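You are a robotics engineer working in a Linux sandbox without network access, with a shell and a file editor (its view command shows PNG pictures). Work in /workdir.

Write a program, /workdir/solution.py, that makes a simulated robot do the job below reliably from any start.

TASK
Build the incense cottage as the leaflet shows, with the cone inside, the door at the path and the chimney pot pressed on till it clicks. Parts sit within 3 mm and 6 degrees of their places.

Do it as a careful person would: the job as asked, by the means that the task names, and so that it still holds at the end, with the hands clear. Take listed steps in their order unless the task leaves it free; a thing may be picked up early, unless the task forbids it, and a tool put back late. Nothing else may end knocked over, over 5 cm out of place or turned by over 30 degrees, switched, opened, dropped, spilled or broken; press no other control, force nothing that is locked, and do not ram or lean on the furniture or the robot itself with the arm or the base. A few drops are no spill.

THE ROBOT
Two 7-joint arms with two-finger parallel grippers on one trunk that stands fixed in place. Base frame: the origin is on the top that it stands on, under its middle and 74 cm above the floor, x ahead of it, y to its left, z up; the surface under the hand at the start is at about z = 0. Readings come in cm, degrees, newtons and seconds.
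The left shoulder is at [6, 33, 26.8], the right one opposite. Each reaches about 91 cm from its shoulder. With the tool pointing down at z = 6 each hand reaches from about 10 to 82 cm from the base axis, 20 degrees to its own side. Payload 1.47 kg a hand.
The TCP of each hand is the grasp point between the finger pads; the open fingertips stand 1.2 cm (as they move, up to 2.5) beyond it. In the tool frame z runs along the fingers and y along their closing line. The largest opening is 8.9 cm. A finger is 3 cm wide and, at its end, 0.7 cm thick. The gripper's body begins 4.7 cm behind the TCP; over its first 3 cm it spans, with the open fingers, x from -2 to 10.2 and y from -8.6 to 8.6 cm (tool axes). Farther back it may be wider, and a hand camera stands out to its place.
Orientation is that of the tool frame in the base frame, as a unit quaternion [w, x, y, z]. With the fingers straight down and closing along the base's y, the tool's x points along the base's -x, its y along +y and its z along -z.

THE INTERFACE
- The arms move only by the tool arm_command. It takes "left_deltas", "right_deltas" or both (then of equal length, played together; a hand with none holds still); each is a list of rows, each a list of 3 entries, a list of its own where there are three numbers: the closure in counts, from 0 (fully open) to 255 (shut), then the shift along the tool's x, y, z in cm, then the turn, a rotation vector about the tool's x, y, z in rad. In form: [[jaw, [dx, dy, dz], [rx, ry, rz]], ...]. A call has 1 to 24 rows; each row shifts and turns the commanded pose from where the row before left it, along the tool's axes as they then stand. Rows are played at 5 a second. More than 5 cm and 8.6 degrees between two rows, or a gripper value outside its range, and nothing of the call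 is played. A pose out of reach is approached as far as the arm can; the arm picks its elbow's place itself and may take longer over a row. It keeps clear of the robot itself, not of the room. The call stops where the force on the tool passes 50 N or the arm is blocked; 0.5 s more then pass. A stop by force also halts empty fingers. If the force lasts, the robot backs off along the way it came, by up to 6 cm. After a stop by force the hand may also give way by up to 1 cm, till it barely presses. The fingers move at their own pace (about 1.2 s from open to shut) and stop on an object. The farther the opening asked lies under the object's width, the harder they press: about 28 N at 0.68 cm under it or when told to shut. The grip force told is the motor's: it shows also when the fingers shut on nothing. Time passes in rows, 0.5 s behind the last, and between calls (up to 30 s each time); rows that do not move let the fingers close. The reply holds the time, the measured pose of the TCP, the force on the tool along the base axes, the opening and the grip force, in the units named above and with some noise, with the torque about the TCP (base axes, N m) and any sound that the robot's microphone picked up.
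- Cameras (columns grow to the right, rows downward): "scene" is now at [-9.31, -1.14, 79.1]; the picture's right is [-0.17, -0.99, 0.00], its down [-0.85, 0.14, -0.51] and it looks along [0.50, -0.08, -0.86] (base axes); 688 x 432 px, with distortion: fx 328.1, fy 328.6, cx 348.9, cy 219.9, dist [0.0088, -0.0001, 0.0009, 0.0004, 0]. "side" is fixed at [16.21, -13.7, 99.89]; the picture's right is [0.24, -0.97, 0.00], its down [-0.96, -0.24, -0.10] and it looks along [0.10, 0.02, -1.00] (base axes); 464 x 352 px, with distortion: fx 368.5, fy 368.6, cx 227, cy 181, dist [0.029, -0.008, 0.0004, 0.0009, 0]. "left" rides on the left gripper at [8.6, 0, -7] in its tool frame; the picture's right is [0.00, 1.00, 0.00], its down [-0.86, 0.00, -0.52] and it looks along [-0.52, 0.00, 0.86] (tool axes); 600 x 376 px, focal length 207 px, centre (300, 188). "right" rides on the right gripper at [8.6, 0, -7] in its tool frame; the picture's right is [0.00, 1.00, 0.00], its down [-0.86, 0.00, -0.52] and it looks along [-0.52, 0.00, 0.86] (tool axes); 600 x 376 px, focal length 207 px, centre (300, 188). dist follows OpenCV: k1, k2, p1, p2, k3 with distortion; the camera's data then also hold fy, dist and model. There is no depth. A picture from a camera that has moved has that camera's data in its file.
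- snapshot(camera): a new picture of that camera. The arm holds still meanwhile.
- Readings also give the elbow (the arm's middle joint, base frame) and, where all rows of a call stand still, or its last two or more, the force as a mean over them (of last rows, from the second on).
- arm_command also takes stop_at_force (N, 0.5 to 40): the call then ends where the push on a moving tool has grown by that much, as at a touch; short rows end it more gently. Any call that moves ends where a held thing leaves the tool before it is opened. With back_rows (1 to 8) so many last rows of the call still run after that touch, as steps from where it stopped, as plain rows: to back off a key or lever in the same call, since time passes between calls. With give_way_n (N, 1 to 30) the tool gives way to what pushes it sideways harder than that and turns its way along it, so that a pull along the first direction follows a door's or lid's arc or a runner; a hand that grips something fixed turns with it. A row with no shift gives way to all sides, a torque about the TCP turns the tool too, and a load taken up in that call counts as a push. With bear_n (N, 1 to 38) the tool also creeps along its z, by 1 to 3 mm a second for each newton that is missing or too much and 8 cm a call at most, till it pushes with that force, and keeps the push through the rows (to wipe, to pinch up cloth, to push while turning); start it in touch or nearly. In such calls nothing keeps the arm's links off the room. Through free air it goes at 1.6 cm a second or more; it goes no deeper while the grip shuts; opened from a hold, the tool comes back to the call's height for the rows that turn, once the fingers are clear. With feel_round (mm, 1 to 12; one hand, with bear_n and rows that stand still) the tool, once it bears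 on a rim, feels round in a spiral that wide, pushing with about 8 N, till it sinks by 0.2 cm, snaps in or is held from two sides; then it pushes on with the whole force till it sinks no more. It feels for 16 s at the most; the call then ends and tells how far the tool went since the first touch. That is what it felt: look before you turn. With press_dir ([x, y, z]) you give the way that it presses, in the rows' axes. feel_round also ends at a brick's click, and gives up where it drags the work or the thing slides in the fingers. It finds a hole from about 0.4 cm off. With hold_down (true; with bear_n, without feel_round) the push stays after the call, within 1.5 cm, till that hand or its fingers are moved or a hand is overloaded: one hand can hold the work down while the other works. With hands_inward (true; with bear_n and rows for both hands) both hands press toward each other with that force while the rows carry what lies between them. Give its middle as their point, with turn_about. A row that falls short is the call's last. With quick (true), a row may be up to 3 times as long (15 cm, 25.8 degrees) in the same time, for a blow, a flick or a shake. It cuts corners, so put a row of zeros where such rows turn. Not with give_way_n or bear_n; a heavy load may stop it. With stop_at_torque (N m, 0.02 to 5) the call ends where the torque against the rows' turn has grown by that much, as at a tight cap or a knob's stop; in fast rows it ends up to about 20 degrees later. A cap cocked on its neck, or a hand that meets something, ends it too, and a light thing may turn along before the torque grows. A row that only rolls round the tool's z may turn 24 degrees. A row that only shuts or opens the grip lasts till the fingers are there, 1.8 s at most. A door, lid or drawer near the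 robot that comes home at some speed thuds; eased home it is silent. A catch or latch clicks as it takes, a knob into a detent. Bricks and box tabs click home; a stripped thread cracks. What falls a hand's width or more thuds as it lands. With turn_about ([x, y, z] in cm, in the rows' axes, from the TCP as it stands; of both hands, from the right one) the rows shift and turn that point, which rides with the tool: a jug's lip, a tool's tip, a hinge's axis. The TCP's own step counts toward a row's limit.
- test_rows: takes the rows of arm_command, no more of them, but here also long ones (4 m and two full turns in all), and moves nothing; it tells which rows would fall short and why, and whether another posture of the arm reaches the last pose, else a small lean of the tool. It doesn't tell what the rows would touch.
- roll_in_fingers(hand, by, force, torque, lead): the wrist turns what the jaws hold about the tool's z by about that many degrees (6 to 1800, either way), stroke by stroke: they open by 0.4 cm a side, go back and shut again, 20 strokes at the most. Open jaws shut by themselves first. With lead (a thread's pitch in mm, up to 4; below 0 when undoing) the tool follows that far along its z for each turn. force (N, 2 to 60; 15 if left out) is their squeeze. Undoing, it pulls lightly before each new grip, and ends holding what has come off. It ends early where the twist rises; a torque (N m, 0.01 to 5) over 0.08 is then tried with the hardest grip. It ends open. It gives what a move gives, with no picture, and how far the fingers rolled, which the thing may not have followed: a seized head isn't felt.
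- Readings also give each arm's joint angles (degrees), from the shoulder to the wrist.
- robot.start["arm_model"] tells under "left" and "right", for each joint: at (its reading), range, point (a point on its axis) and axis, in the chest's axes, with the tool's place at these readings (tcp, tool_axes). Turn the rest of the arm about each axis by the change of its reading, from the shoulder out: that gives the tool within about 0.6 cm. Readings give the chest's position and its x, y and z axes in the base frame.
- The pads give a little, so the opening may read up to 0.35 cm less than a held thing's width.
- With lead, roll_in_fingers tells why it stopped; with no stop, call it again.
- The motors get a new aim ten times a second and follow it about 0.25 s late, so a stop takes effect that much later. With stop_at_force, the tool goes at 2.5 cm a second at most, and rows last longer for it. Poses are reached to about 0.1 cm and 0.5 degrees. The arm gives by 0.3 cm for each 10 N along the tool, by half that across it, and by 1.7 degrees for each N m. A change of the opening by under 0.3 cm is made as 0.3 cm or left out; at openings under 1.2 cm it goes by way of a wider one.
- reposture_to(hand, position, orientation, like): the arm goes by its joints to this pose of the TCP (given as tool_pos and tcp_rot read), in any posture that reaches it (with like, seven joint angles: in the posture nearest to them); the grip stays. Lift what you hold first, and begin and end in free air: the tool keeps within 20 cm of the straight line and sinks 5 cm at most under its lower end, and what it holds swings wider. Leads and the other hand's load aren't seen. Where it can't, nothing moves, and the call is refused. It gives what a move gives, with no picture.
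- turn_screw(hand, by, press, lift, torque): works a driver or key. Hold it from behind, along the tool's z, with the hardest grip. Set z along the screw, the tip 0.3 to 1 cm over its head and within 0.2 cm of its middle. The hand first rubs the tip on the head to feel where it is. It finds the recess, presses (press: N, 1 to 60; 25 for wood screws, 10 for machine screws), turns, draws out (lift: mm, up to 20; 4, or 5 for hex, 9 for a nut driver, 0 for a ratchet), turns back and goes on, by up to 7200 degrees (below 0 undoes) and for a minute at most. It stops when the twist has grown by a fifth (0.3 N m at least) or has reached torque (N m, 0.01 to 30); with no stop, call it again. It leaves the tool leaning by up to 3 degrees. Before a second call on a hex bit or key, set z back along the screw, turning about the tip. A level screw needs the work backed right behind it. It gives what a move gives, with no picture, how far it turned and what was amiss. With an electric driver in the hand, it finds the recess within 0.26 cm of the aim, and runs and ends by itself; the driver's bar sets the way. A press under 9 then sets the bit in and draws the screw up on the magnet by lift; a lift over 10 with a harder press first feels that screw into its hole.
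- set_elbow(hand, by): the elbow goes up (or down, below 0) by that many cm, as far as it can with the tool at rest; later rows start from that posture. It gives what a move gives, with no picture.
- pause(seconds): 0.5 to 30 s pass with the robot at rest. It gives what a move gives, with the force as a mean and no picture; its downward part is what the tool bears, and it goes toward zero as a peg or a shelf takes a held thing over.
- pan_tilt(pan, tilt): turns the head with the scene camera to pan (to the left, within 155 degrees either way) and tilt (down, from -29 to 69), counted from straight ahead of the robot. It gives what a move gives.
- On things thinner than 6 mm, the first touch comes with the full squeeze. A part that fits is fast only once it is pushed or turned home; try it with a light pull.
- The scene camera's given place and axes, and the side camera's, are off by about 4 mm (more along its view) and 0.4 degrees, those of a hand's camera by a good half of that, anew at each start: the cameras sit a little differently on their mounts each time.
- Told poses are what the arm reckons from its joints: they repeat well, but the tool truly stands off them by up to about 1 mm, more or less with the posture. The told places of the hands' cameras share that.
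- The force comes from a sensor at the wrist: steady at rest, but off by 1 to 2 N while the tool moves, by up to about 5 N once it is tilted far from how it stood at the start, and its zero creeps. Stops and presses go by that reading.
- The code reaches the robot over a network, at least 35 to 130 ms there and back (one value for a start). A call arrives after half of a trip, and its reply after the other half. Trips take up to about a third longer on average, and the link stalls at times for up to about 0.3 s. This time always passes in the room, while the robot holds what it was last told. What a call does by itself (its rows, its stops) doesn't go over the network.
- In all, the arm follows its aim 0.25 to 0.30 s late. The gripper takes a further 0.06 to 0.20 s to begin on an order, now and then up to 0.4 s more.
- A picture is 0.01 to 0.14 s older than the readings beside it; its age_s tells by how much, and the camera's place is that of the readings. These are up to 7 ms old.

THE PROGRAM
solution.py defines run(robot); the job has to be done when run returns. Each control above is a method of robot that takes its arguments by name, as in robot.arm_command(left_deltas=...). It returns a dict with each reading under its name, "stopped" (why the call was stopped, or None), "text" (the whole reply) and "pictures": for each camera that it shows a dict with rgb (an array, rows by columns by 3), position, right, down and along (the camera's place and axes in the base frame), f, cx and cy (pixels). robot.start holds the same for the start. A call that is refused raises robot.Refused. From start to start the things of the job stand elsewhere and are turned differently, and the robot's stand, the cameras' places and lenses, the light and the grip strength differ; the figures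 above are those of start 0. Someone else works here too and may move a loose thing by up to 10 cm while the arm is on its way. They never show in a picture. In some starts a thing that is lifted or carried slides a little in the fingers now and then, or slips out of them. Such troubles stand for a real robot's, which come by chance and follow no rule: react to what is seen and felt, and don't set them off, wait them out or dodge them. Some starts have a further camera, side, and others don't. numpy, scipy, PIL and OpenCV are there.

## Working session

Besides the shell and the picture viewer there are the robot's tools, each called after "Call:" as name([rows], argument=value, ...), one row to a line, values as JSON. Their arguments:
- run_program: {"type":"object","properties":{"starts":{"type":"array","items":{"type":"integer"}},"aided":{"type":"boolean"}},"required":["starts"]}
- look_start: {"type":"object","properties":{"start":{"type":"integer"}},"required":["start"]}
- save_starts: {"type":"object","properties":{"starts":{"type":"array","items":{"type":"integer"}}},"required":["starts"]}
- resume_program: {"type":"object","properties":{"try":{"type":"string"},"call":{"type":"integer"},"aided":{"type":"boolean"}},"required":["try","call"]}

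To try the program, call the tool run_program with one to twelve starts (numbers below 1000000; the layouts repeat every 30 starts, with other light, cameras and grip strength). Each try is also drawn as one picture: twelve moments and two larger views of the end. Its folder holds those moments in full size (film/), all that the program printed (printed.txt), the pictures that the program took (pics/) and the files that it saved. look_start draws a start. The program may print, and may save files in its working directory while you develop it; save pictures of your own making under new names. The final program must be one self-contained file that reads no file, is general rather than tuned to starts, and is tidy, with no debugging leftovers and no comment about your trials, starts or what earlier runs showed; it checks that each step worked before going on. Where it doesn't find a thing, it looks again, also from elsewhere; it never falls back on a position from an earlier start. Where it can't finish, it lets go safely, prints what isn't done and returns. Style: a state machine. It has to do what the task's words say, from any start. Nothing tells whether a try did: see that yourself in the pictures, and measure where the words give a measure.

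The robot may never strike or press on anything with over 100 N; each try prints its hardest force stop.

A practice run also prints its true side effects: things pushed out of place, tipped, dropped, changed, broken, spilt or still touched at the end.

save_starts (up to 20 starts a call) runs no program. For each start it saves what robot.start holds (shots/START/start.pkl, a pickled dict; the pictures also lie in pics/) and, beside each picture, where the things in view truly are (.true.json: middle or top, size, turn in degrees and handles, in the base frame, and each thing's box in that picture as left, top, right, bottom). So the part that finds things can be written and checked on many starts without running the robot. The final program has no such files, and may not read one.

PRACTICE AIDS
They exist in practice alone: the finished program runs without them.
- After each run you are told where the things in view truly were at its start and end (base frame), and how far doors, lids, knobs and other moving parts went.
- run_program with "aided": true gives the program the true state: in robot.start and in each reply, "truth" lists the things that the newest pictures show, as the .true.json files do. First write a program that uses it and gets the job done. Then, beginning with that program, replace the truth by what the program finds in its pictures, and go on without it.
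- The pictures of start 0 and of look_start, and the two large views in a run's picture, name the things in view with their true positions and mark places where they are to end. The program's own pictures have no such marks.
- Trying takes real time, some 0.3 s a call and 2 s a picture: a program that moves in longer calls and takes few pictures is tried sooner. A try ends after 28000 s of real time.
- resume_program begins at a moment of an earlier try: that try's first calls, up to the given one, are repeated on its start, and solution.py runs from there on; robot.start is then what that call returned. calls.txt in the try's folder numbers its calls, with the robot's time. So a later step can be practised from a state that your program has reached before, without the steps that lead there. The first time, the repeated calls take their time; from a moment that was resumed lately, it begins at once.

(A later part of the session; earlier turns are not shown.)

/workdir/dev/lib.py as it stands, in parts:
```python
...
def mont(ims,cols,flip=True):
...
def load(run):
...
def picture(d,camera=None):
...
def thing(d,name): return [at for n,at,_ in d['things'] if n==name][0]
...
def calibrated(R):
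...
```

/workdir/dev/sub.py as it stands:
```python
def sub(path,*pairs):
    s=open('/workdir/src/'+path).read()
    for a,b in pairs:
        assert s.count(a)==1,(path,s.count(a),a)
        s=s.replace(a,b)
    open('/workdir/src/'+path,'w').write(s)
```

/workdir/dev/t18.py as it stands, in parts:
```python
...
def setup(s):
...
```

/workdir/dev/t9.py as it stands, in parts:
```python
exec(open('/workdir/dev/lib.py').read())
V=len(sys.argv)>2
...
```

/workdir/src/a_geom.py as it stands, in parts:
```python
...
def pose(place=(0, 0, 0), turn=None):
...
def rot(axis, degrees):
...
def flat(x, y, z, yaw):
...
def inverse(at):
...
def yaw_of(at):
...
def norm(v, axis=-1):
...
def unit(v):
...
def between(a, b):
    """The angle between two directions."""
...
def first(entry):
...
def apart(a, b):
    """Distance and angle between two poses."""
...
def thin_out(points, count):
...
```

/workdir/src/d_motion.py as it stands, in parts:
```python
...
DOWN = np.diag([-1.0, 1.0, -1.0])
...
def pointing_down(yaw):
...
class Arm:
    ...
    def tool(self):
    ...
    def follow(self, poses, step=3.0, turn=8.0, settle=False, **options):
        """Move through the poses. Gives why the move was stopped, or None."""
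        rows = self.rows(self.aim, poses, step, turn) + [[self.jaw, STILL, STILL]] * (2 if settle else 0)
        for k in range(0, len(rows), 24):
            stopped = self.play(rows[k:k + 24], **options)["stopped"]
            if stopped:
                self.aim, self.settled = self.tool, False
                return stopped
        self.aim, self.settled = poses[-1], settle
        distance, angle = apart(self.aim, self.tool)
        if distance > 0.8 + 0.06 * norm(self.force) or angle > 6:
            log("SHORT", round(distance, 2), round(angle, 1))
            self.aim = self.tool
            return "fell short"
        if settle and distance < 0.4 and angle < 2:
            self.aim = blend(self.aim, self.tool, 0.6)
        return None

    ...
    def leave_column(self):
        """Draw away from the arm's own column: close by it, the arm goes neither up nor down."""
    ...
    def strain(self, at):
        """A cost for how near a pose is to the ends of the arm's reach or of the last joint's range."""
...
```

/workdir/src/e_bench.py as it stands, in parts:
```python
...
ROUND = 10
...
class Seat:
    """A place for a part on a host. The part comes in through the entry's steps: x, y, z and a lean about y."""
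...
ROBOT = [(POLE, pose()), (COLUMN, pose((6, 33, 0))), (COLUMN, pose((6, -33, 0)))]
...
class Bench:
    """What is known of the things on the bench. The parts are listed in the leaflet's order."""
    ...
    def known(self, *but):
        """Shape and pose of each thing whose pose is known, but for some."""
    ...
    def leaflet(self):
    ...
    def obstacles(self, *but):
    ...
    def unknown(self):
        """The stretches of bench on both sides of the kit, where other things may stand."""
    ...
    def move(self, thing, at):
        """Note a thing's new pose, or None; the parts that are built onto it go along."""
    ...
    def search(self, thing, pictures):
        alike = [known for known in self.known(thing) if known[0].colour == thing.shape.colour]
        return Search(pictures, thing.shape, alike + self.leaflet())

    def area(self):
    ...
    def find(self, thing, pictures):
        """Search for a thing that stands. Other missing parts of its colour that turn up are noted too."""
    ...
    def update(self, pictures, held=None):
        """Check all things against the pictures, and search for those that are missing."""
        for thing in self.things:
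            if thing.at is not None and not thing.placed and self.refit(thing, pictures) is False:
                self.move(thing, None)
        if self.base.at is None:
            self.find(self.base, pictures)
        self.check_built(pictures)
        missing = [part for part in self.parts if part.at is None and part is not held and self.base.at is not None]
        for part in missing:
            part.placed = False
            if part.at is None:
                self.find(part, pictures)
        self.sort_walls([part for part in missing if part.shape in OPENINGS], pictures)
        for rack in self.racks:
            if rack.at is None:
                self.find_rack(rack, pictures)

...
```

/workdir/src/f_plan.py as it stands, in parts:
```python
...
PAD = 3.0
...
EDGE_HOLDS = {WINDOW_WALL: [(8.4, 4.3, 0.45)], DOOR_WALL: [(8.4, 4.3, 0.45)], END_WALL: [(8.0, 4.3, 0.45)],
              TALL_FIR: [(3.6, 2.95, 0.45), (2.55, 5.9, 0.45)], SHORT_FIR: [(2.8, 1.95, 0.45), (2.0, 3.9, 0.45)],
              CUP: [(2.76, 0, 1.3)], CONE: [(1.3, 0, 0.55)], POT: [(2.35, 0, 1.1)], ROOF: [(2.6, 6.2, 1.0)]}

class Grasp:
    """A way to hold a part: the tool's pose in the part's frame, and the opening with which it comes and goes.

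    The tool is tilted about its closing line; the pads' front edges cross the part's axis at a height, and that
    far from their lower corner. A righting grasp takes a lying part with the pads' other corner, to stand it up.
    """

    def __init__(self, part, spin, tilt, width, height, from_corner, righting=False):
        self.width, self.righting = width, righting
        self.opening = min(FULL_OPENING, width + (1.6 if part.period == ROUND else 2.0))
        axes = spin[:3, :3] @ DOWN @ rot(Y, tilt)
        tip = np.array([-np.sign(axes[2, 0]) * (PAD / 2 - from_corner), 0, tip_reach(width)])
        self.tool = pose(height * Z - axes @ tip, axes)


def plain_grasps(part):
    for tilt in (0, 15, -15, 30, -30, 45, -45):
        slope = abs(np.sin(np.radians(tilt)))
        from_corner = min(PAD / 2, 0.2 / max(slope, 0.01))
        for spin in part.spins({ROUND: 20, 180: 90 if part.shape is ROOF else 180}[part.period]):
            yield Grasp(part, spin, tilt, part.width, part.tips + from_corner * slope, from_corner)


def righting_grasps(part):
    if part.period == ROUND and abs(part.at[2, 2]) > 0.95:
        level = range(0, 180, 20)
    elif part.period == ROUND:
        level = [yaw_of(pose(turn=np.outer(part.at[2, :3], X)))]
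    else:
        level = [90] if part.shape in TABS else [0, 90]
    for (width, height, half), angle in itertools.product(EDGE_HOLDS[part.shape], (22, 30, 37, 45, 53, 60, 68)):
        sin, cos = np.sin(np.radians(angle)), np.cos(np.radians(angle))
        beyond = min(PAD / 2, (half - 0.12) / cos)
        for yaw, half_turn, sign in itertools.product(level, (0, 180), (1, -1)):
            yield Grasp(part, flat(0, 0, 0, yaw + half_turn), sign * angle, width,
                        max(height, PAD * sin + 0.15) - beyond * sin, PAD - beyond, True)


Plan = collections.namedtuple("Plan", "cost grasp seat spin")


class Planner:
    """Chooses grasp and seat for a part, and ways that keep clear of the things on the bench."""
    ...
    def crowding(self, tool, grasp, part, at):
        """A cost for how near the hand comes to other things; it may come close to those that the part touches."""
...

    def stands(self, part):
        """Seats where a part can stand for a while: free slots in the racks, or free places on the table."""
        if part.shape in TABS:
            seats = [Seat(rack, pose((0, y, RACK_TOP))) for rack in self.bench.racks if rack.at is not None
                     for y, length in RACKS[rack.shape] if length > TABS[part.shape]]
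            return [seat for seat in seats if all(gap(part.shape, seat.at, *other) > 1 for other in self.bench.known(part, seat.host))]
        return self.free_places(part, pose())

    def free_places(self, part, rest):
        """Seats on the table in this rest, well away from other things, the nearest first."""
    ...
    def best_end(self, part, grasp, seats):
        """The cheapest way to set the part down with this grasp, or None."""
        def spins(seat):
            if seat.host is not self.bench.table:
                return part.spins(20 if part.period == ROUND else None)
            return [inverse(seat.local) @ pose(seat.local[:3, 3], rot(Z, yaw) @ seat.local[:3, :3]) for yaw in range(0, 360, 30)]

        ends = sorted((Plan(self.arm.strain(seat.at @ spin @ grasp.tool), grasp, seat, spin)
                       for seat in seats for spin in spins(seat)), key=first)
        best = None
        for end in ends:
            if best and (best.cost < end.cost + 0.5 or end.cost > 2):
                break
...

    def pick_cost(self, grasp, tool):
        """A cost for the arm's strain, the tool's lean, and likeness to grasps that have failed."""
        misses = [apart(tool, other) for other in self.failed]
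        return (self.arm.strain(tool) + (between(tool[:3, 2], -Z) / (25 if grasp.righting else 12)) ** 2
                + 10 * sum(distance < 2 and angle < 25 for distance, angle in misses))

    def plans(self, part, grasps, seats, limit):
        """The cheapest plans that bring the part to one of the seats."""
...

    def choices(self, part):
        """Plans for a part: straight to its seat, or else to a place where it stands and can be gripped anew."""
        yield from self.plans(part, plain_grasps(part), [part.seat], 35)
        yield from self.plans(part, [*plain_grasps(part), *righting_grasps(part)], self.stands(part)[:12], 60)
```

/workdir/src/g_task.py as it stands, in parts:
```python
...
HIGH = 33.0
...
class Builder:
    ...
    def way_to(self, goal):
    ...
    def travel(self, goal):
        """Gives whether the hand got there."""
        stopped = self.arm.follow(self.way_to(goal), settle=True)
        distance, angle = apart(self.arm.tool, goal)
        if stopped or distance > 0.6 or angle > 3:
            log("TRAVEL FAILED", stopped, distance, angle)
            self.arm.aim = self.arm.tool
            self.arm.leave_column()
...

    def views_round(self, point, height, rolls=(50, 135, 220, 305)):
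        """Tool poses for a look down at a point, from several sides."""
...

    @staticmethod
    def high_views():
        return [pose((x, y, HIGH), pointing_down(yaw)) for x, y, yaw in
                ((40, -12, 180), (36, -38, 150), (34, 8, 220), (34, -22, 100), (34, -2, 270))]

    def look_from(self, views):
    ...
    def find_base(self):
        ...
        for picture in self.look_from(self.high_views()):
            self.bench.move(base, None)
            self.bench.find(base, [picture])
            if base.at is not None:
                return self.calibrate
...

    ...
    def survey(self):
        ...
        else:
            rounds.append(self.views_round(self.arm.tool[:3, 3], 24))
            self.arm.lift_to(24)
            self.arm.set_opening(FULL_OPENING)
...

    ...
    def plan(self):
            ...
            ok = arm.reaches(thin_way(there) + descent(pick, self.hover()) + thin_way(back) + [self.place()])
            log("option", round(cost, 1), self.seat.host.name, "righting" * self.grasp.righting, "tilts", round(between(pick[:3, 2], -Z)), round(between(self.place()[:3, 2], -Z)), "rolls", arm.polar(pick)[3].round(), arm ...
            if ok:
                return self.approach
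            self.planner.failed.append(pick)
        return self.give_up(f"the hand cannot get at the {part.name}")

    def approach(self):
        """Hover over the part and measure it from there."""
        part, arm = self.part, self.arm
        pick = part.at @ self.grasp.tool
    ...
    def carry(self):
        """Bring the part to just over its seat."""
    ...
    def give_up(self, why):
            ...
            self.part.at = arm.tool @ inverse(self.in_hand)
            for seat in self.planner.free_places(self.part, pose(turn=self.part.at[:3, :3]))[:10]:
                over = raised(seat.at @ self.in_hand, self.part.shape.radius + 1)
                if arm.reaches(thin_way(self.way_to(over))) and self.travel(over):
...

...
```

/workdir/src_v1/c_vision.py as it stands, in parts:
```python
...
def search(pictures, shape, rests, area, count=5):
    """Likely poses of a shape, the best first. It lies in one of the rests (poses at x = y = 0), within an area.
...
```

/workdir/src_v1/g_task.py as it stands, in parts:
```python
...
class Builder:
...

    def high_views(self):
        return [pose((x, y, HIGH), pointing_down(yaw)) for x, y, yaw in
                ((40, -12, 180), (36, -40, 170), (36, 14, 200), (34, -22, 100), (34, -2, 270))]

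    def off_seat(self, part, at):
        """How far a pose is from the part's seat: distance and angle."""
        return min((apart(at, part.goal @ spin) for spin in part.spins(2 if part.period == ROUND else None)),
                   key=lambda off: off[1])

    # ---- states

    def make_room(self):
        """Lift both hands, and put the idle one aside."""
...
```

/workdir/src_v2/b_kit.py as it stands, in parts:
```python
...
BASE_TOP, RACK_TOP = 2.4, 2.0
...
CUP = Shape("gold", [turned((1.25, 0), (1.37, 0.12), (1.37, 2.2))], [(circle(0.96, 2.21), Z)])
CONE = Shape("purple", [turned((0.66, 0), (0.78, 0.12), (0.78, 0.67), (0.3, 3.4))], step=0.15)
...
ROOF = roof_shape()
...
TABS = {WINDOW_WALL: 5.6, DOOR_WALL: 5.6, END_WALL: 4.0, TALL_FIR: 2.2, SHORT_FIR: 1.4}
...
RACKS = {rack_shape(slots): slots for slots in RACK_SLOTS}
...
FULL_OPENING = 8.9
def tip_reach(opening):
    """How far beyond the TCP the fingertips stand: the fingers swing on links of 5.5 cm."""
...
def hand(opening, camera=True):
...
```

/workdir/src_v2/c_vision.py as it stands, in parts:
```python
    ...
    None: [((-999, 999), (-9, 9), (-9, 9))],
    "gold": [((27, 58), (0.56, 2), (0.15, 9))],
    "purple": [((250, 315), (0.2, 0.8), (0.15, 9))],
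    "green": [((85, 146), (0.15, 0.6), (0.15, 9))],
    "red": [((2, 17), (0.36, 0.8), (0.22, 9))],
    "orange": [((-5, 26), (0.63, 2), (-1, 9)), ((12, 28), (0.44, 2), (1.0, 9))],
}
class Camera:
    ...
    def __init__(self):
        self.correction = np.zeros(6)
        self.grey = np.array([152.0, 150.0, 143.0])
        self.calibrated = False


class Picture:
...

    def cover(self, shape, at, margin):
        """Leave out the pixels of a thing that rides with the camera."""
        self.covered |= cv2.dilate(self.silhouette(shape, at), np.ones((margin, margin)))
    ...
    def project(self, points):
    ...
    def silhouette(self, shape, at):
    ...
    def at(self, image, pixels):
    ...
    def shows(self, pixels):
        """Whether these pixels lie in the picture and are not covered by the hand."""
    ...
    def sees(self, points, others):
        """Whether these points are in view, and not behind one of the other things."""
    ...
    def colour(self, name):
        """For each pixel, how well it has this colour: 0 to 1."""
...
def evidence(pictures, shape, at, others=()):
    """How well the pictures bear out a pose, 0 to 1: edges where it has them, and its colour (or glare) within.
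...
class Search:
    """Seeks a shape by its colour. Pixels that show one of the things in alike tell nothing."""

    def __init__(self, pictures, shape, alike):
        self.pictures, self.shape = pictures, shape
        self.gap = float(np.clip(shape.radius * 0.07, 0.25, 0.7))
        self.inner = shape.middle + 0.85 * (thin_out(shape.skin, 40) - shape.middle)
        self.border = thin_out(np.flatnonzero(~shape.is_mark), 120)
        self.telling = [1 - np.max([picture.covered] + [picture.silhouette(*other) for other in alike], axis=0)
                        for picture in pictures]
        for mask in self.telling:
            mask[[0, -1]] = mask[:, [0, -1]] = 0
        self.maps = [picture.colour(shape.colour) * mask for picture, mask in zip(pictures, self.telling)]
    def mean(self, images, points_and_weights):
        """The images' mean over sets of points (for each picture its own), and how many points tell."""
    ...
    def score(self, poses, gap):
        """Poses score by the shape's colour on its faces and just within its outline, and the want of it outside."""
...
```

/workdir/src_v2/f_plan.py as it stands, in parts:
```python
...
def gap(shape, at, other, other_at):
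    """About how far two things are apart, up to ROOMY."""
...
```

```bash
cd /workdir && cp -r src src_v3 && cat > /tmp/e2.py <<'EOF'
exec(open('/workdir/dev/sub.py').read())
sub('c_vision.py',
("""    "gold": [((27, 58), (0.56, 2), (0.15, 9))],
""","""    "gold": [((27, 58), (0.56, 2), (0.15, 9)), ((33, 70), (0.12, 2), (1.25, 9))],
"""),
("""((12, 28), (0.44, 2), (1.0, 9))]""","""((12, 30), (0.38, 2), (1.0, 9))]"""),
("""    def cover(self, shape, at, margin):
""","""    def balance(self):
        \"\"\"A first guess at the camera's grey: the colour of the palest things in view.\"\"\"
        rgb = self.rgb[(self.covered == 0) & (self.rgb.max(axis=2) < 250)]
        self.camera.grey = 0.9 * np.median(rgb[rgb.min(axis=1) >= np.percentile(rgb.min(axis=1), 90)], axis=0)

    def cover(self, shape, at, margin):
"""),
("""        self.grey = np.array([152.0, 150.0, 143.0])
""","""        self.grey = np.full(3, 160.0)
"""))
sub('d_motion.py',
("""        if distance > 0.8 + 0.06 * norm(self.force) or angle > 6:
""","""        if distance > 1.4 + 0.06 * norm(self.force) or angle > 6:
"""),
("""        if settle and distance < 0.4 and angle < 2:
""","""        if settle and angle < 2:
"""))
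sub('g_task.py',
("""        stopped = self.arm.follow(self.way_to(goal), settle=True)
        distance, angle = apart(self.arm.tool, goal)
""","""        stopped = self.arm.follow(self.way_to(goal), settle=True)
        if not stopped and apart(self.arm.tool, goal)[0] > 0.4:
            stopped = self.arm.follow([goal], settle=True)
        distance, angle = apart(self.arm.tool, goal)
"""),
("""    @staticmethod
    def high_views():
        return [pose((x, y, HIGH), pointing_down(yaw)) for x, y, yaw in
                ((40, -12, 180), (36, -38, 150), (34, 8, 220), (34, -22, 100), (34, -2, 270))]
""","""    def high_views(self):
        \"\"\"Tool poses for a look over the whole bench, about the base if its place is known.\"\"\"
        middle = -12 if self.bench.base.at is None else self.bench.base.at[1, 3]
        return [pose((x, middle + y, HIGH), pointing_down(yaw)) for x, y, yaw in
                ((40, 0, 180), (36, -26, 150), (34, 20, 220), (34, -10, 100), (34, 10, 270))]

    def close_views(self):
        \"\"\"Tool poses for a closer look at each quarter of the bench, from other sides with each search.\"\"\"
        middle, roll = self.high_views()[0][1, 3], 70 + (110 + 75 * self.tries[self.part, "survey"]) % 220
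        return [view for x, y in ((24, -18), (44, -18), (44, 20), (24, 20))
                for view in self.views_round(np.array([x, middle + y, 0]), 20, [roll])]
"""),
("""            self.bench.move(base, None)
            self.bench.find(base, [picture])
""","""            picture.balance()
            self.bench.move(base, None)
            self.bench.find(base, [picture])
"""),
("""            rounds.append(self.views_round(self.arm.tool[:3, 3], 24))
""","""            rounds += [self.views_round(self.arm.tool[:3, 3], 24), self.close_views()]
"""),
("""        self.planner.failed.append(pick)
        if arm.follow([over]):
            arm.leave_column()
        return self.survey
""","""        self.planner.failed.append(pick)
        self.bench.move(part, None)
        if arm.follow([over]):
            arm.leave_column()
        return self.survey
"""))
EOF
python3 /tmp/e2.py && rm -f /tmp/x && python3 dev/t20.py | grep "cup\|pot" | cut -c1-200 && cat > /tmp/v.py <<'EOF'
exec(open('/workdir/dev/lib.py').read())
def log(*a): print('   ',*a)
for d in load('029_start44')[:2]:
    p=picture(d); p.balance(); print(p.camera.grey); b=Bench(); b.find(b.base,[p])
EOF
python3 /tmp/v.py; (python3 dev/t9.py "['029_start48','029_start45','028_start30','023_start27']" & python3 dev/t9.py "['029_start43','028_start31','028_start41','023_start16']"; wait)
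```

```text
burner cup 281 [0.3  0.63 0.87 0.97] [('029_start45#8', [41.7, 0.12, 1.35]), ('1035r', [44.63, 0.14, 1.47]), ('028_start30#8', [35.21, 0.12, 1.39]), ('15r', [42.31, 0.21, 1.45]), ('1012r', [56.88, 0.2
chimney pot 390 [0.35 0.47 0.6  0.8 ] [('12l', [27.13, 0.38, 1.08]), ('1075l', [24.63, 0.45, 1.0]), ('14l', [24.82, 0.55, 0.73])]
[155.8441  177.92744 185.59476]
    candidate base 0.96 [ 35.4 -12.9  -0.5]
[171.86859 196.36957 204.19104]
    candidate base 0.99 [ 35.5 -13.1  -0.5]
029_start43 8 32s base 0.12/1(0.96) rack 0.27/1(0.79) rack 0.10/1(0.79) burne 0.24/0(0.93) incen 0.27/0(1.00) two-w 0.24/1(0.90) outer 0.01/1(0.88) inner 0.10/1(0.93) door  0.22/1(0.94) roof 0.18/1(0.85) chimn 0.12/0(0.89) short 0.12/2(0.92) tall  0.17/1(0.85)
028_start31 8 32s base 0.08/0(0.98) rack 0.15/0(0.78) rack 0.17/0(0.83) burne 0.11/0(0.90) incen 0.20/0(0.98) two-w 0.18/0(0.91) outer 0.15/0(0.95) inner 0.12/0(0.96) door  0.16/0(0.91) roof 0.22/1(0.90) chimn 0.18/0(0.95) short 0.12/0(0.87) tall  0.21/1(0.90)
028_start41 8 31s base 0.08/0(0.95) rack 0.08/0(0.79) rack 0.02/0(0.77) burne 0.07/0(0.93) incen 0.10/0(0.98) two-w 0.07/1(0.92) outer 0.03/0(0.93) inner 0.03/0(0.94) door  0.07/1(0.96) roof 0.05/0(0.88) chimn 0.06/0(0.96) short 0.10/1(0.91) tall  0.12/0(0.93)
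023_start16 8 27s base 0.09/0(0.97) rack 0.18/0(0.82) rack 0.04/0(0.80) burne 0.12/0(0.93) incen 0.10/0(1.00) two-w 0.15/0(0.94) outer 0.05/0(0.94) inner 0.03/0(0.91) door  0.13/0(0.92) roof 0.12/0(0.90) chimn 0.11/0(0.95) short 0.06/1(0.92) tall  0.17/1(0.95)
029_start48 14 58s base 0.04/1(0.96) rack 0.09/1(0.76) rack 0.15/0(0.74) burner cup MISSING incen 0.09/0(0.97) two-w 0.12/1(0.91) outer 0.11/0(0.88) inner 0.05/0(0.89) door  0.06/1(0.92) roof 0.04/0(0.86) chimn 0.07/0(0.83) short 0.12/3(0.82) tall  0.12/0(0.81)
029_start45 8 33s base 0.01/0(0.97) rack 0.09/0(0.77) rack 0.08/0(0.80) burne 0.04/0(0.89) incen 0.05/0(1.00) two-w 0.07/1(0.92) outer 0.05/0(0.96) inner 0.06/1(0.94) door  0.06/0(0.93) roof 0.03/0(0.89) chimn 0.03/0(0.93) short 0.07/0(0.90) tall  0.09/2(0.89)
028_start30 8 33s base 0.07/0(0.98) rack 0.07/0(0.77) rack 0.08/0(0.77) burne 0.11/0(0.89) incen 0.08/0(0.96) two-w 0.05/0(0.90) outer 0.06/0(0.91) inner 0.08/0(0.90) door  0.10/1(0.91) roof 0.04/0(0.91) chimn 0.09/0(0.94) short 0.09/1(0.91) tall  0.08/1(0.87)
023_start27 8 31s base 0.04/0(0.96) rack 0.10/0(0.81) rack 0.12/0(0.72) burne 0.09/0(0.87) incen 0.05/0(1.00) two-w 0.09/0(0.94) outer 0.09/0(0.91) inner 0.10/0(0.88) door  0.12/0(0.87) roof 0.09/0(0.87) chimn 0.04/0(0.88) short 0.10/1(0.71) tall  0.07/0(0.85)
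```

```bash
cd /workdir && cat > /tmp/v.py <<'EOF'
exec(open('/workdir/dev/lib.py').read())
R=load('029_start48'); cam=calibrated(R); ims=[]
at=flat(27.7,17.1,0,0); P=[picture(d,cam) for d in R[:14]]
b=Bench()
for t,(n,a,_) in zip(b.things,R[14]['things']): t.at=a
for k,p in enumerate(P):
    c=p.project(carry(at,CUP.middle))
    if p.shows(c):
        S=Search([p],CUP,[])
        print(k,c.round(),'sees',p.sees(carry(at,thin_out(CUP.skin,50)),b.known()).mean(),'score',S.score(at[None],S.gap*1.3).round(2),'ev',evidence([p],CUP,at,b.known()))
        f=lambda im:cv2.resize(cv2.getRectSubPix(im,(30,30),tuple(map(float,c))),None,fx=4,fy=4,interpolation=cv2.INTER_NEAREST)
        ims.append(np.vstack([f(np.uint8(p.rgb[...,::-1])),f(cv2.cvtColor(np.uint8(255*p.colour('gold')),cv2.COLOR_GRAY2BGR))]))
S=Search(P,CUP,[]); print(S.score(at[None],S.gap*1.3))
cv2.imwrite('/tmp/a.png',mont(ims,10,False))
EOF
python3 /tmp/v.py
```

```text
0 [162. 178.] sees 1.0 score [0.32] ev 0.5656225326429878
1 [327. 286.] sees 0.74 score [0.29] ev 0.7811094592717162
2 [ 76. 183.] sees 0.36 score [0.] ev 0.8418313857794778
5 [163. 176.] sees 1.0 score [0.56] ev 0.708790520464664
6 [137. 252.] sees 0.28 score [0.] ev None
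7 [237. 112.] sees 1.0 score [0.51] ev 0.7296204138373751
8 [297. 262.] sees 0.66 score [0.] ev 0.5836140657918075
12 [131. 187.] sees 0.66 score [0.36] ev 0.9503432374441466
13 [347. 257.] sees 0.62 score [0.] ev 0.7817260290955632
[0.]
```

View /tmp/a.png

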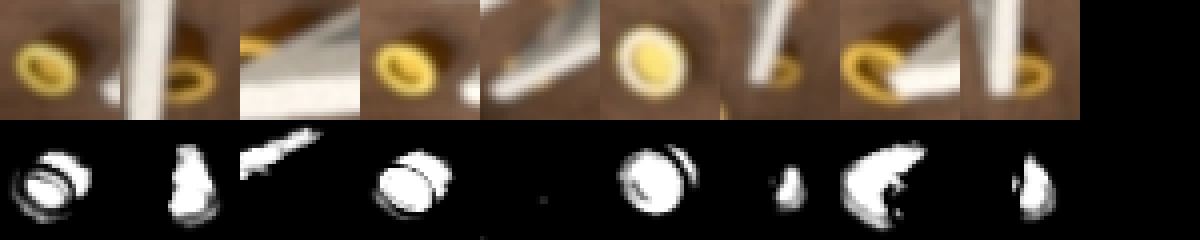

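```bash
cd /workdir && cat > /tmp/e3.py <<'EOF'
exec(open('/workdir/dev/sub.py').read())
sub('c_vision.py',
("""((33, 70), (0.12, 2), (1.25, 9))],
""","""((41, 62), (0.35, 2), (0.5, 9)), ((33, 70), (0.12, 2), (1.25, 9))],
"""),
('''    """Seeks a shape by its colour. Pixels that show one of the things in alike tell nothing."""

    def __init__(self, pictures, shape, alike):
''','''    """Seeks a shape by its colour.

    Pixels that show one of the things in alike tell nothing; nor does the want of colour where a screen may hide it.
    """

    def __init__(self, pictures, shape, alike, screens):
'''),
("""        self.telling = [1 - np.max([picture.covered] + [picture.silhouette(*other) for other in alike], axis=0)
                        for picture in pictures]
""","""        self.telling = [1 - np.max([picture.covered] + [picture.silhouette(*other) for other in alike]
                                   + [picture.silhouette(*other) & (picture.colour(shape.colour) < 0.5) for other in screens],
                                   axis=0) for picture in pictures]
"""))
sub('e_bench.py',
("""        return Search(pictures, thing.shape, alike + self.leaflet())
""","""        return Search(pictures, thing.shape, alike + self.leaflet(), self.known(thing, self.base, *self.racks))
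"""))
EOF
python3 /tmp/e3.py; (python3 dev/t9.py "['029_start48','029_start45','028_start30','023_start27','027_start10','027_start2']" & python3 dev/t9.py "['029_start43','028_start31','028_start41','023_start16','029_start50','023_start3','029_start47']"; wait) | python3 -c "
import sys,re
for l in sys.stdin:
    e=re.findall(r'(\w+) +(-?[\d.]+)/(\d+)\(([\d.]+)\)',l); print(l.split()[:3],'MISSING' if 'MISSING' in l else '','worst',max(float(x[1]) for x in e),'least',min((x[3],x[0]) for x in e))"
```

```text
['029_start43', '8', '32s']  worst 0.27 least ('0.79', 'rack')
['028_start31', '8', '34s']  worst 0.22 least ('0.78', 'rack')
['028_start41', '8', '31s']  worst 0.12 least ('0.76', 'rack')
['023_start16', '8', '27s']  worst 0.18 least ('0.80', 'rack')
['029_start50', '8', '27s']  worst 0.14 least ('0.77', 'rack')
['023_start3', '8', '30s']  worst 0.14 least ('0.79', 'rack')
['029_start47', '8', '35s']  worst 0.19 least ('0.78', 'rack')
['029_start48', '14', '59s'] MISSING worst 0.15 least ('0.74', 'rack')
['029_start45', '8', '33s']  worst 0.09 least ('0.77', 'rack')
['028_start30', '8', '33s']  worst 0.11 least ('0.77', 'rack')
['023_start27', '8', '34s']  worst 0.12 least ('0.72', 'rack')
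['027_start10', '8', '30s']  worst 0.12 least ('0.76', 'rack')
['027_start2', '8', '31s']  worst 0.19 least ('0.79', 'rack')
```

```bash
cd /workdir && cat > /tmp/e4.py <<'EOF'
exec(open('/workdir/dev/sub.py').read())
sub('e_bench.py',
("""        for part in missing:
            part.placed = False
""","""        for part in sorted(missing, key=lambda part: -part.shape.radius):
            part.placed = False
"""))
EOF
python3 /tmp/e4.py; (python3 dev/t9.py "['029_start48','029_start45','028_start30']" & python3 dev/t9.py "['029_start43','028_start31','023_start16']"; wait) | python3 -c "
import sys,re
for l in sys.stdin:
    e=re.findall(r'(\w+) +(-?[\d.]+)/(\d+)\(([\d.]+)\)',l); print(l.split()[:3],'MISSING' if 'MISSING' in l else '','worst',max(float(x[1]) for x in e),'least',min((x[3],x[0]) for x in e))"
```

```text
['029_start43', '8', '33s']  worst 0.27 least ('0.79', 'rack')
['028_start31', '8', '34s']  worst 0.22 least ('0.78', 'rack')
['023_start16', '8', '27s']  worst 0.18 least ('0.80', 'rack')
['029_start48', '14', '56s']  worst 0.15 least ('0.75', 'rack')
['029_start45', '8', '31s']  worst 0.09 least ('0.77', 'rack')
['028_start30', '8', '31s']  worst 0.11 least ('0.77', 'rack')
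```

```bash
cd /workdir && python3 - <<'EOF'
s=open('src/f_plan.py').read()
a=s.index('class Grasp:'); b=s.index('Plan = collections')
new='''class Grasp:
    """A way to hold a part: the tool's pose in the part's frame, and the opening with which the hand comes and goes.

    A makeshift grasp only serves to set the part down somewhere else.
    """

    def __init__(self, part, tool, width, makeshift=False):
        self.tool, self.width, self.makeshift = tool, width, makeshift
        self.opening = min(FULL_OPENING, width + (1.6 if part.period == ROUND or makeshift else 2.0))


def over_axis(spin, tilt, width, height, from_corner):
    """A tool pose, tilted about its closing line.

    The pads' front edges cross the part's axis at a height, and that far from their lower corner.
    """
    axes = spin[:3, :3] @ DOWN @ rot(Y, tilt)
    tip = np.array([-np.sign(axes[2, 0]) * (PAD / 2 - from_corner), 0, tip_reach(width)])
    return pose(height * Z - axes @ tip, axes)


def plain_grasps(part):
    """Grasps from the part's top, with which it can be fitted."""
    for tilt in (0, 15, -15, 30, -30, 45, -45):
        slope = abs(np.sin(np.radians(tilt)))
        from_corner = min(PAD / 2, 0.2 / max(slope, 0.01))
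        for spin in part.spins({ROUND: 20, 180: 90 if part.shape is ROOF else 180}[part.period]):
            yield Grasp(part, over_axis(spin, tilt, part.width, part.tips + from_corner * slope, from_corner), part.width)


def righting_grasps(part, at, angles=(22, 30, 37, 45, 53, 60, 68)):
    """Slanting grasps that clear the table both where the part lies and where it stands."""
    if part.period == ROUND and abs(at[2, 2]) > 0.95:
        level = range(0, 180, 20)
    elif part.period == ROUND:
        level = [yaw_of(pose(turn=np.outer(at[2, :3], X)))]
    else:
        level = [90] if part.shape in TABS else [0, 90]
    for (width, height, half), angle in itertools.product(EDGE_HOLDS[part.shape], angles):
        sin, cos = np.sin(np.radians(angle)), np.cos(np.radians(angle))
        beyond = min(PAD / 2, (half - 0.12) / cos)
        for yaw, half_turn, sign in itertools.product(level, (0, 180), (1, -1)):
            tool = over_axis(flat(0, 0, 0, yaw + half_turn), sign * angle, width,
                             max(height, PAD * sin + 0.15) - beyond * sin, PAD - beyond)
            yield Grasp(part, tool, width, True)


def loose_grasps(part):
    """Grasps from above of a part that lies in any way, wherever the pads find two faces opposite each other."""
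    shape, down = part.shape, -part.at[2, :3]
    lines = [X, Y, Z]
    if part.period == ROUND:
        lines = [Z, unit(np.cross(Z, down))] if abs(down[2]) < 0.95 else [rot(Z, yaw) @ X for yaw in range(0, 180, 30)]
    floor = ((shape.corners - shape.middle) @ down).max() - 0.15
    for line, tilt, aside in itertools.product([line for line in lines if abs(line @ down) < 0.7],
                                               (0, 15, -15) if shape in TABS else (0, 22, -22, 45, -45),
                                               (0, 1, -1, 2, -2) if shape.radius > 3 else (0,)):
        along = rot(line, tilt) @ unit(down - (down @ line) * line)
        axes = np.column_stack([np.cross(line, along), line, along])
        points = (shape.skin - shape.middle) @ axes - aside * X
        points = points[np.abs(points[:, 0]) < PAD / 2]
        if len(points):
            slope = down @ axes
            depth = min(points[:, 2].max() - 0.15, points[:, 2].min() + PAD,
                        (floor - aside * slope[0] - PAD / 2 * abs(slope[0])) / slope[2])
            points = points[points[:, 2] < depth - 0.3]
        if len(points):
            low, high = points[:, 1].min(), points[:, 1].max()
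            left, right = (points[np.abs(points[:, 1] - y) < 0.03][:, ::2].mean(axis=0) for y in (low, high))
            if norm(left - right) < 0.5 and abs(left[0]) < PAD / 2 - 0.3 and 0.8 < high - low < FULL_OPENING - 0.4:
                tool = pose(shape.middle + axes @ (aside, (low + high) / 2, depth - tip_reach(high - low)), axes)
                if gap(hand(high - low + 0.4), tool, shape, pose()) > 0.05:
                    yield from (Grasp(part, tool @ flat(0, 0, 0, roll), high - low, True) for roll in (0, 180))


'''
s=s[:a]+new+s[b:]
a=s.index('    def stands(self, part):'); b=s.index('        best = None\n')
new='''    def free_places(self, part, turns):
        """Seats on the table, clear of other things, for the part turned in these ways; the nearest first."""
        shape, others = part.shape, self.bench.obstacles(part) + self.bench.unknown() + ROBOT
        places = np.array([(x, y + self.bench.base.at[1, 3], 1) for x in range(12, 54, 3) for y in range(-30, 31, 3)])
        room = np.min([other.depth(carry(inverse(at), places)) for other, at in others], axis=0)
        for place in sorted(places[room > min(shape.radius, 3) + 2.5], key=lambda place: norm(place - part.at[:3, 3])):
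            for turn in turns:
                at = pose(place * (1, 1, 0) - turn @ shape.middle * (1, 1, 0) - (shape.corners @ turn[2]).min() * Z, turn)
                if all(gap(shape, at, *other) > 1.5 for other in others):
                    yield Seat(self.bench.table, at)

    def stands(self, part):
        """Seats where a part can stand for a while: free slots in the racks, or free places on the table."""
        if part.shape in TABS:
            seats = [Seat(rack, pose((0, y, RACK_TOP))) for rack in self.bench.racks if rack.at is not None
                     for y, length in RACKS[rack.shape] if length > TABS[part.shape]]
            return [seat for seat in seats if all(gap(part.shape, seat.at, *other) > 1 for other in self.bench.known(part, seat.host))]
        turns = [rot(Z, yaw) for yaw in range(0, part.period, 45)]
        return list(itertools.islice(self.free_places(part, turns), 12 * len(turns)))

    def beds(self, part):
        """Seats on the table where a part lies such that the hand has room to stand it up."""
        def handy(seat):
            picks = [(grasp, seat.at @ grasp.tool) for grasp in righting_grasps(part, seat.at, [45])]
            return any(tool[2, 2] < 0 and self.arm.strain(tool) < 3 and self.crowding(tool, grasp, part, seat.at) < 2
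                       for grasp, tool in picks)

        turns = [rot(Z, yaw) @ rot(Y if part.shape is ROOF else X, 90) for yaw in range(0, 360, 30)]
        return list(itertools.islice(filter(handy, self.free_places(part, turns)), 24))

    def best_end(self, part, grasp, seats):
        """The cheapest way to set the part down with this grasp, or None."""
        ends = sorted((Plan(self.arm.strain(tool), grasp, seat, spin)
                       for seat in seats for spin in part.spins(20 if part.period == ROUND else None)
                       for tool in [seat.at @ spin @ grasp.tool] if tool[2, 2] < -0.25), key=first)
'''
s=s[:a]+new+s[b:]
s=s.replace("(25 if grasp.righting else 12)","(25 if grasp.makeshift else 12)")
a=s.index('    def choices(self, part):')
s=s[:a]+'''    def choices(self, part):
        """Plans for a part: straight to its seat; else to where it stands, or at least lies handier, to be gripped anew."""
        yield from self.plans(part, plain_grasps(part), [part.seat], 35)
        yield from self.plans(part, [*plain_grasps(part), *righting_grasps(part, part.at)], self.stands(part), 40)
        yield from self.plans(part, loose_grasps(part), self.beds(part), 60)
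'''
open('src/f_plan.py','w').write(s)
exec(open('/workdir/dev/sub.py').read())
sub('g_task.py',
('''"righting" * self.grasp.righting''','''"makeshift" * self.grasp.makeshift'''),
("""            for seat in self.planner.free_places(self.part, pose(turn=self.part.at[:3, :3]))[:10]:
""","""            for seat in itertools.islice(self.planner.free_places(self.part, [self.part.at[:3, :3]]), 10):
"""))
EOF
cat > dev/t21.py <<'EOF'
# coverage of recovery planning for random fallen poses
exec(open('/workdir/dev/t18.py').read().split("if __name__")[0])
def sample(seed,ks):
    rng=np.random.default_rng(seed); s=int(rng.integers(30)); k=int(rng.choice(ks))
    arm,b=setup(s)
    if any(t.at is None for t in b.things) or not b.leaflet_foot: return None
    for p in b.parts[:k]: p.placed=True; b.move(p,p.seat.at)
    part=b.parts[k]; a,c=part.at[:3,3].copy(),part.seat.at[:3,3]; others=b.obstacles(part)+ROBOT
    for _ in range(300):
        pt=a+(c-a)*(0 if rng.random()<.5 else rng.random())+rng.normal(0,6 if k>1 else 3,3)
        lean=90 if part.shape in TABS else {CONE:100}.get(part.shape) or rng.choice([90,90,180])
        turn=rot(Z,rng.uniform(0,360))@rot(Y if part.shape is ROOF else X,lean)@rot(Z,rng.uniform(0,360) if part.period==ROUND else 0)
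        for z in (0,2.0,2.4):
            at=pose((pt-turn@part.shape.middle)*(1,1,0)+(z+0.01-(part.shape.corners@turn[2]).min())*Z,turn); mid=carry(at,part.shape.middle)*(1,1,0)+(z-.1)*Z
            if all(gap(part.shape,at,*o)>0 for o in others) and (z==0 or any(sh.depth(carry(inverse(o),mid))<0 for sh,o in b.known(part))) and mid[0]>5:
                part.at=at; return s,arm,b,part
def chain(arm,b,part):
    P=Planner(b,arm); out=[]
    for _ in range(5):
        p=next(P.choices(part),None)
        if p is None: return out+['NONE']
        if p.seat is part.seat: return out+['seat']
        t0=part.at@p.grasp.tool; part.at=p.seat.at@p.spin
        out.append('%s%s(%.0f %.0f°>%.0f°)'%(p.seat.host.name,'' if part.upright else '-bed',p.cost,between(t0[:3,2],-Z),between((part.at@p.grasp.tool)[:3,2],-Z)))
    return out+['LOOP']
if __name__=='__main__':
    C=collections.Counter()
    for seed in eval(sys.argv[1]):
        x=sample(seed,eval(sys.argv[2]))
        if x:
            s,arm,b,part=x; m=carry(part.at,part.shape.middle).round(1); tl=round(between(part.at[:3,2],Z)); t0=time.time(); out=chain(arm,b,part); C[(out[-1],len(out))]+=1
            if out[-1]!='seat' or len(sys.argv)>3: print(seed,s,part.name,m,tl,out,'%.0fs'%(time.time()-t0))
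    print(C)
EOF
(timeout 500 python3 dev/t21.py "range(0,24)" "[2,3,4,5,8,9]" v > /tmp/o1 & timeout 500 python3 dev/t21.py "range(100,120)" "[0,1,6,7]" v > /tmp/o2; wait); cat /tmp/o1 /tmp/o2
```

```text
0 25 door wall [21.4  1.2  0.5] 90 ['table-bed(2 0°>0°)', 'rack(6 45°>45°)', 'seat'] 1s
2 25 outer end wall [ 27.4 -48.5   0.5] 90 ['table-bed(1 15°>15°)', 'rack(10 60°>30°)', 'seat'] 1s
4 21 tall fir [41.9 -4.6  0.5] 90 ['NONE'] 1s
6 13 door wall [15.1  6.2  0.5] 90 ['rack(13 37°>53°)', 'seat'] 0s
7 28 door wall [29.8 -2.8  2.9] 90 ['table-bed(0 15°>15°)', 'rack(4 37°>53°)', 'seat'] 1s
8 21 outer end wall [ 32.6 -19.5   2.9] 90 ['table-bed(1 15°>15°)', 'rack(13 53°>37°)', 'seat'] 1s
9 12 tall fir [ 35.9 -23.1   2.9] 90 ['rack(2 22°>68°)', 'seat'] 0s
11 4 two-window wall [28.6 -3.   2.9] 90 ['table-bed(0 0°>0°)', 'rack(13 45°>45°)', 'seat'] 1s
12 18 outer end wall [ 37.3 -21.    2.9] 90 ['table-bed(2 0°>0°)', 'rack(9 37°>53°)', 'seat'] 1s
13 26 tall fir [52.1 -1.1  0.5] 90 ['rack(8 22°>68°)', 'seat'] 0s
14 4 short fir [ 19.3 -49.8   0.5] 90 ['table-bed(3 15°>15°)', 'rack(8 22°>68°)', 'seat'] 1s
15 27 short fir [ 10.4 -24.7   0.5] 90 ['table-bed(26 15°>15°)', 'rack(3 37°>53°)', 'seat'] 1s
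16 16 door wall [  7.9 -14.6   0.5] 90 ['table-bed(5 15°>15°)', 'rack(11 22°>68°)', 'seat'] 1s
18 26 inner end wall [ 53.3 -27.1   0.5] 90 ['rack(13 53°>37°)', 'seat'] 0s
20 26 outer end wall [ 43.3 -41.3   0.5] 90 ['table-bed(0 0°>0°)', 'rack(13 45°>45°)', 'seat'] 1s
Counter({('seat', 3): 10, ('seat', 2): 4, ('NONE', 1): 1})
102 13 burner cup [30.1 -6.4  3.8] 90 ['table(4 30°>60°)', 'seat'] 0s
103 16 incense cone [ 11.9 -21.6   0.6] 100 ['table-bed(11 22°>32°)', 'table(14 30°>60°)', 'seat'] 1s
104 21 chimney pot [ 46.  -28.5   1.2] 90 ['table-bed(3 0°>8°)', 'table(2 30°>60°)', 'seat'] 1s
105 8 roof [ 47.6 -10.6   3.6] 180 ['NONE'] 0s
106 16 chimney pot [ 45.4 -31.8   1.2] 90 ['table-bed(0 0°>0°)', 'table(12 53°>37°)', 'seat'] 1s
107 3 roof [44.3  3.5  5.7] 90 ['table(2 37°>53°)', 'seat'] 0s
108 0 chimney pot [ 38.6 -18.8   3.6] 90 ['table(21 30°>60°)', 'seat'] 1s
109 16 roof [ 47.7 -12.9   5.7] 90 ['table-bed(28 0°>0°)', 'seat'] 1s
113 8 burner cup [50.6 -0.   1.4] 90 ['table(4 30°>60°)', 'seat'] 1s
114 4 roof [ 42.3 -10.8   5.7] 90 ['NONE'] 0s
115 18 roof [45.6 -9.   5.7] 90 ['table(6 22°>68°)', 'seat'] 0s
117 3 chimney pot [ 46.7 -25.5   1.2] 90 ['table(3 30°>60°)', 'seat'] 1s
118 11 chimney pot [ 40.3 -26.5   1.2] 180 ['NONE'] 1s
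119 12 chimney pot [ 47.1 -26.7   1.2] 90 ['table-bed(1 22°>12°)', 'table(1 30°>60°)', 'seat'] 1s
Counter({('seat', 2): 7, ('seat', 3): 4, ('NONE', 1): 3})
```

```bash
cd /workdir && (timeout 550 python3 dev/t21.py "range(1000,1250)" "[2,3,4,5,8,9]" > /tmp/o1 & timeout 550 python3 dev/t21.py "range(2000,2200)" "[0,1,7]" > /tmp/o2; wait); cut -c1-150 /tmp/o1 /tmp/o2
```

```text
1013 4 short fir [ 28.1 -23.6   0.5] 90 ['NONE'] 1s
1053 8 tall fir [38.1  8.6  0.5] 90 ['NONE'] 0s
1055 13 short fir [ 20.1 -26.7   0.5] 90 ['NONE'] 1s
1078 26 tall fir [41.3  3.   0.5] 90 ['NONE'] 0s
1085 16 tall fir [31.8  1.5  0.5] 90 ['NONE'] 0s
1086 21 tall fir [55.4 11.3  0.5] 90 ['NONE'] 0s
1111 25 tall fir [35.6 13.7  0.5] 90 ['NONE'] 0s
1115 0 outer end wall [ 38.1 -20.3   2.9] 90 ['table-bed(1 15°>15°)', 'table-bed(0 0°>0°)', 'table-bed(0 0°>0°)', 'table-bed(0 0°>0°)', 'table-bed(0 0
1116 6 tall fir [32.2  1.4  0.5] 90 ['NONE'] 1s
1167 13 short fir [ 20.2 -26.3   0.5] 90 ['NONE'] 1s
Counter({('seat', 2): 89, ('seat', 3): 55, ('NONE', 1): 9, ('seat', 4): 1, ('LOOP', 6): 1})
2001 0 incense cone [19.7 -2.9  0.6] 100 ['NONE'] 1s
2002 25 chimney pot [ 38.  -25.2   1.2] 90 ['NONE'] 0s
2004 21 incense cone [ 25.1 -19.5   0.6] 100 ['NONE'] 0s
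2011 21 chimney pot [ 57.1 -36.5   1.2] 180 ['NONE'] 0s
2012 25 burner cup [ 10.7 -15.4   1.1] 180 ['NONE'] 1s
2016 6 chimney pot [ 46.2 -22.5   1.3] 180 ['NONE'] 1s
2022 21 burner cup [ 52.1 -45.2   1.1] 180 ['NONE'] 1s
2027 18 burner cup [25.3 10.6  1.1] 180 ['NONE'] 0s
2028 16 incense cone [ 11.9 -17.5   0.6] 100 ['NONE'] 1s
2029 8 chimney pot [ 45.6 -22.8   1.2] 180 ['NONE'] 1s
2041 15 incense cone [36.4  2.   0.6] 100 ['NONE'] 0s
2042 21 incense cone [ 19.9 -17.4   0.6] 100 ['NONE'] 0s
2051 15 incense cone [23.4  0.9  0.6] 100 ['NONE'] 0s
2058 16 incense cone [ 13.6 -13.9   0.6] 100 ['NONE'] 1s
2059 12 burner cup [ 18.6 -10.9   1.1] 180 ['NONE'] 1s
2062 27 chimney pot [ 51.  -30.7   1.2] 180 ['NONE'] 1s
2063 3 burner cup [16.2 -9.   1.1] 180 ['NONE'] 1s
2064 12 incense cone [19.6 -6.6  0.6] 100 ['NONE'] 0s
2065 4 chimney pot [ 42.1 -23.7   1.2] 90 ['NONE'] 0s
2077 27 chimney pot [ 57.  -23.6   1.2] 90 ['NONE'] 0s
2101 12 burner cup [26.  -6.8  1.1] 180 ['NONE'] 0s
2102 0 burner cup [28.   4.2  1.1] 180 ['NONE'] 1s
2104 21 incense cone [ 26.2 -26.6   0.6] 100 ['NONE'] 0s
2105 16 chimney pot [ 45.2 -39.2   1.2] 180 ['NONE'] 1s
2106 8 incense cone [15.7 -9.7  0.6] 100 ['NONE'] 0s
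2107 18 incense cone [ 18.2 -14.1   0.6] 100 ['NONE'] 0s
2111 26 chimney pot [ 25.8 -17.7   1.2] 180 ['NONE'] 1s
2113 26 incense cone [25.4 -4.9  0.6] 100 ['NONE'] 0s
2116 3 chimney pot [ 47.9 -16.9   1.2] 180 ['NONE'] 1s
2126 25 incense cone [ 22.4 -27.2   0.6] 100 ['NONE'] 0s
2148 12 incense cone [ 23.5 -12.    0.6] 100 ['NONE'] 0s
2152 15 chimney pot [ 43.3 -24.1   1.2] 90 ['NONE'] 0s
2156 10 chimney pot [ 34.7 -27.5   3.6] 90 ['NONE'] 0s
2158 8 chimney pot [ 46.3 -21.5   1.2] 180 ['NONE'] 1s
2159 8 burner cup [52.7  7.   1.1] 180 ['NONE'] 1s
2160 12 incense cone [ 31.1 -10.1   3. ] 100 ['NONE'] 0s
2163 8 chimney pot [ 49.4 -17.1   1.2] 180 ['NONE'] 1s
2167 21 chimney pot [ 45.3 -23.4   1.2] 90 ['NONE'] 0s
2171 13 incense cone [38.1 -4.7  3. ] 100 ['NONE'] 0s
2172 6 incense cone [18.1  1.4  0.6] 100 ['NONE'] 0s
2174 21 chimney pot [ 44.7 -22.6   1.2] 180 ['NONE'] 0s
2175 11 burner cup [48.3  4.9  1.1] 180 ['NONE'] 1s
2180 25 burner cup [ 20.9 -17.    1.1] 180 ['NONE'] 0s
2181 6 incense cone [14.2 -2.6  0.6] 100 ['NONE'] 0s
2183 13 burner cup [25.7  2.4  1.4] 90 ['NONE'] 0s
2188 4 burner cup [ 18.3 -22.8   1.1] 180 ['NONE'] 1s
2190 4 incense cone [18.  -6.7  0.6] 100 ['NONE'] 0s
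2191 10 burner cup [ 18.2 -33.2   1.1] 180 ['NONE'] 1s
2195 3 incense cone [28.4 -8.1  3. ] 100 ['NONE'] 0s
Counter({('NONE', 1): 49, ('seat', 3): 38, ('seat', 2): 37})
```

```bash
cd /workdir && sed -i 's/(0, 1, -1, 2, -2) if shape.radius > 3 else (0,)):/(0, 1, -1, 2, -2)):/' src/f_plan.py && cat > /tmp/v.py <<'EOF'
exec(open('/workdir/dev/t21.py').read().split("if __name__")[0])
for seed in (2102,2016,2041,2002,2156):
    s,arm,b,part=sample(seed,[0,1,7]); P=Planner(b,arm); G=list(loose_grasps(part)); beds=P.beds(part)
    print(seed,part.name,len(G),'beds',len(beds))
    for g in G[:14:2]:
        t=part.at@g.tool; e=P.best_end(part,g,beds)
        print('   tilt',round(between(t[:3,2],-Z)),'w',round(g.width,2),'pick',round(P.pick_cost(g,t),1),round(P.crowding(t,g,part,part.at),1),'low',carry(t,hand(g.width).corners)[:,2].min().round(2),'end',e and round(e.cost,1))
EOF
python3 /tmp/v.py
```

```text
Traceback (most recent call last):
  File "/tmp/v.py", line 1, in <module>
    exec(open('/workdir/dev/t21.py').read().split("if __name__")[0])
    ~~~~^^^^^^^^^^^^^^^^^^^^^^^^^^^^^^^^^^^^^^^^^^^^^^^^^^^^^^^^^^^^
  File "<string>", line 2
    exec(open('/workdir/dev/t18.py').read().split("
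                                                  ^
SyntaxError: unterminated string literal (detected at line 2)
```

```bash
cd /workdir && sed -i "1s/.*/__name__='x'; exec(open('\/workdir\/dev\/t21.py').read())/" /tmp/v.py && python3 /tmp/v.py
```

```text
2102 burner cup 138 beds 24
   tilt 0 w 2.74 pick 27.5 0 low 0.16 end None
   tilt 0 w 2.74 pick 27.4 0 low 0.16 end None
   tilt 0 w 2.74 pick 27.5 0 low 0.16 end None
   tilt 22 w 2.74 pick 28.4 0.5 low 0.14 end None
   tilt 22 w 2.74 pick 28.3 0.1 low 0.14 end None
   tilt 22 w 2.74 pick 28.0 0.0 low 0.14 end None
   tilt 22 w 2.74 pick 28.0 0.1 low 0.14 end None
2016 chimney pot 134 beds 24
   tilt 0 w 2.17 pick 0.0 0 low 0.16 end None
   tilt 0 w 2.17 pick 0.0 0 low 0.16 end None
   tilt 0 w 2.17 pick 0.1 0 low 0.16 end None
   tilt 22 w 2.14 pick 1.5 0 low 0.14 end None
   tilt 22 w 2.15 pick 1.4 0 low 0.14 end None
   tilt 22 w 2.14 pick 0.8 0.0 low 0.14 end None
   tilt 22 w 2.14 pick 0.8 0.0 low 0.14 end None
2041 incense cone 32 beds 24
   tilt 10 w 3.4 pick 0.2 inf low -0.26 end 0.0
   tilt 10 w 3.4 pick 0.2 inf low -0.26 end 0.2
   tilt 10 w 3.4 pick 0.2 inf low -0.26 end 0.1
   tilt 24 w 3.4 pick 0.9 inf low -0.28 end 0.2
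   tilt 24 w 3.4 pick 0.9 inf low -0.28 end 0.1
   tilt 46 w 3.4 pick 3.4 inf low -0.29 end 0.2
   tilt 46 w 3.4 pick 3.4 inf low -0.82 end 0.4
2002 chimney pot 74 beds 24
   tilt 0 w 2.48 pick 2.3 inf low 0.16 end 0.2
   tilt 0 w 2.48 pick 2.0 inf low 0.16 end 0.0
   tilt 0 w 2.48 pick 2.6 inf low 0.16 end 0.0
   tilt 0 w 2.48 pick 1.7 inf low 0.3 end 0.0
   tilt 0 w 2.48 pick 2.9 inf low 0.34 end 0.0
   tilt 22 w 2.48 pick 6.3 inf low 0.14 end 0.0
   tilt 22 w 2.48 pick 6.0 inf low 0.14 end 0.0
2156 chimney pot 76 beds 24
   tilt 0 w 2.48 pick 25.8 inf low 2.56 end None
   tilt 0 w 2.48 pick 25.8 inf low 2.56 end 0.0
   tilt 0 w 2.48 pick 25.9 inf low 2.56 end 0.0
   tilt 0 w 2.48 pick 25.7 inf low 2.67 end 0.0
   tilt 0 w 2.48 pick 26.0 inf low 2.71 end 0.0
   tilt 22 w 2.48 pick 27.2 inf low 2.54 end 0.0
   tilt 22 w 2.48 pick 27.1 inf low 2.54 end 0.0
```

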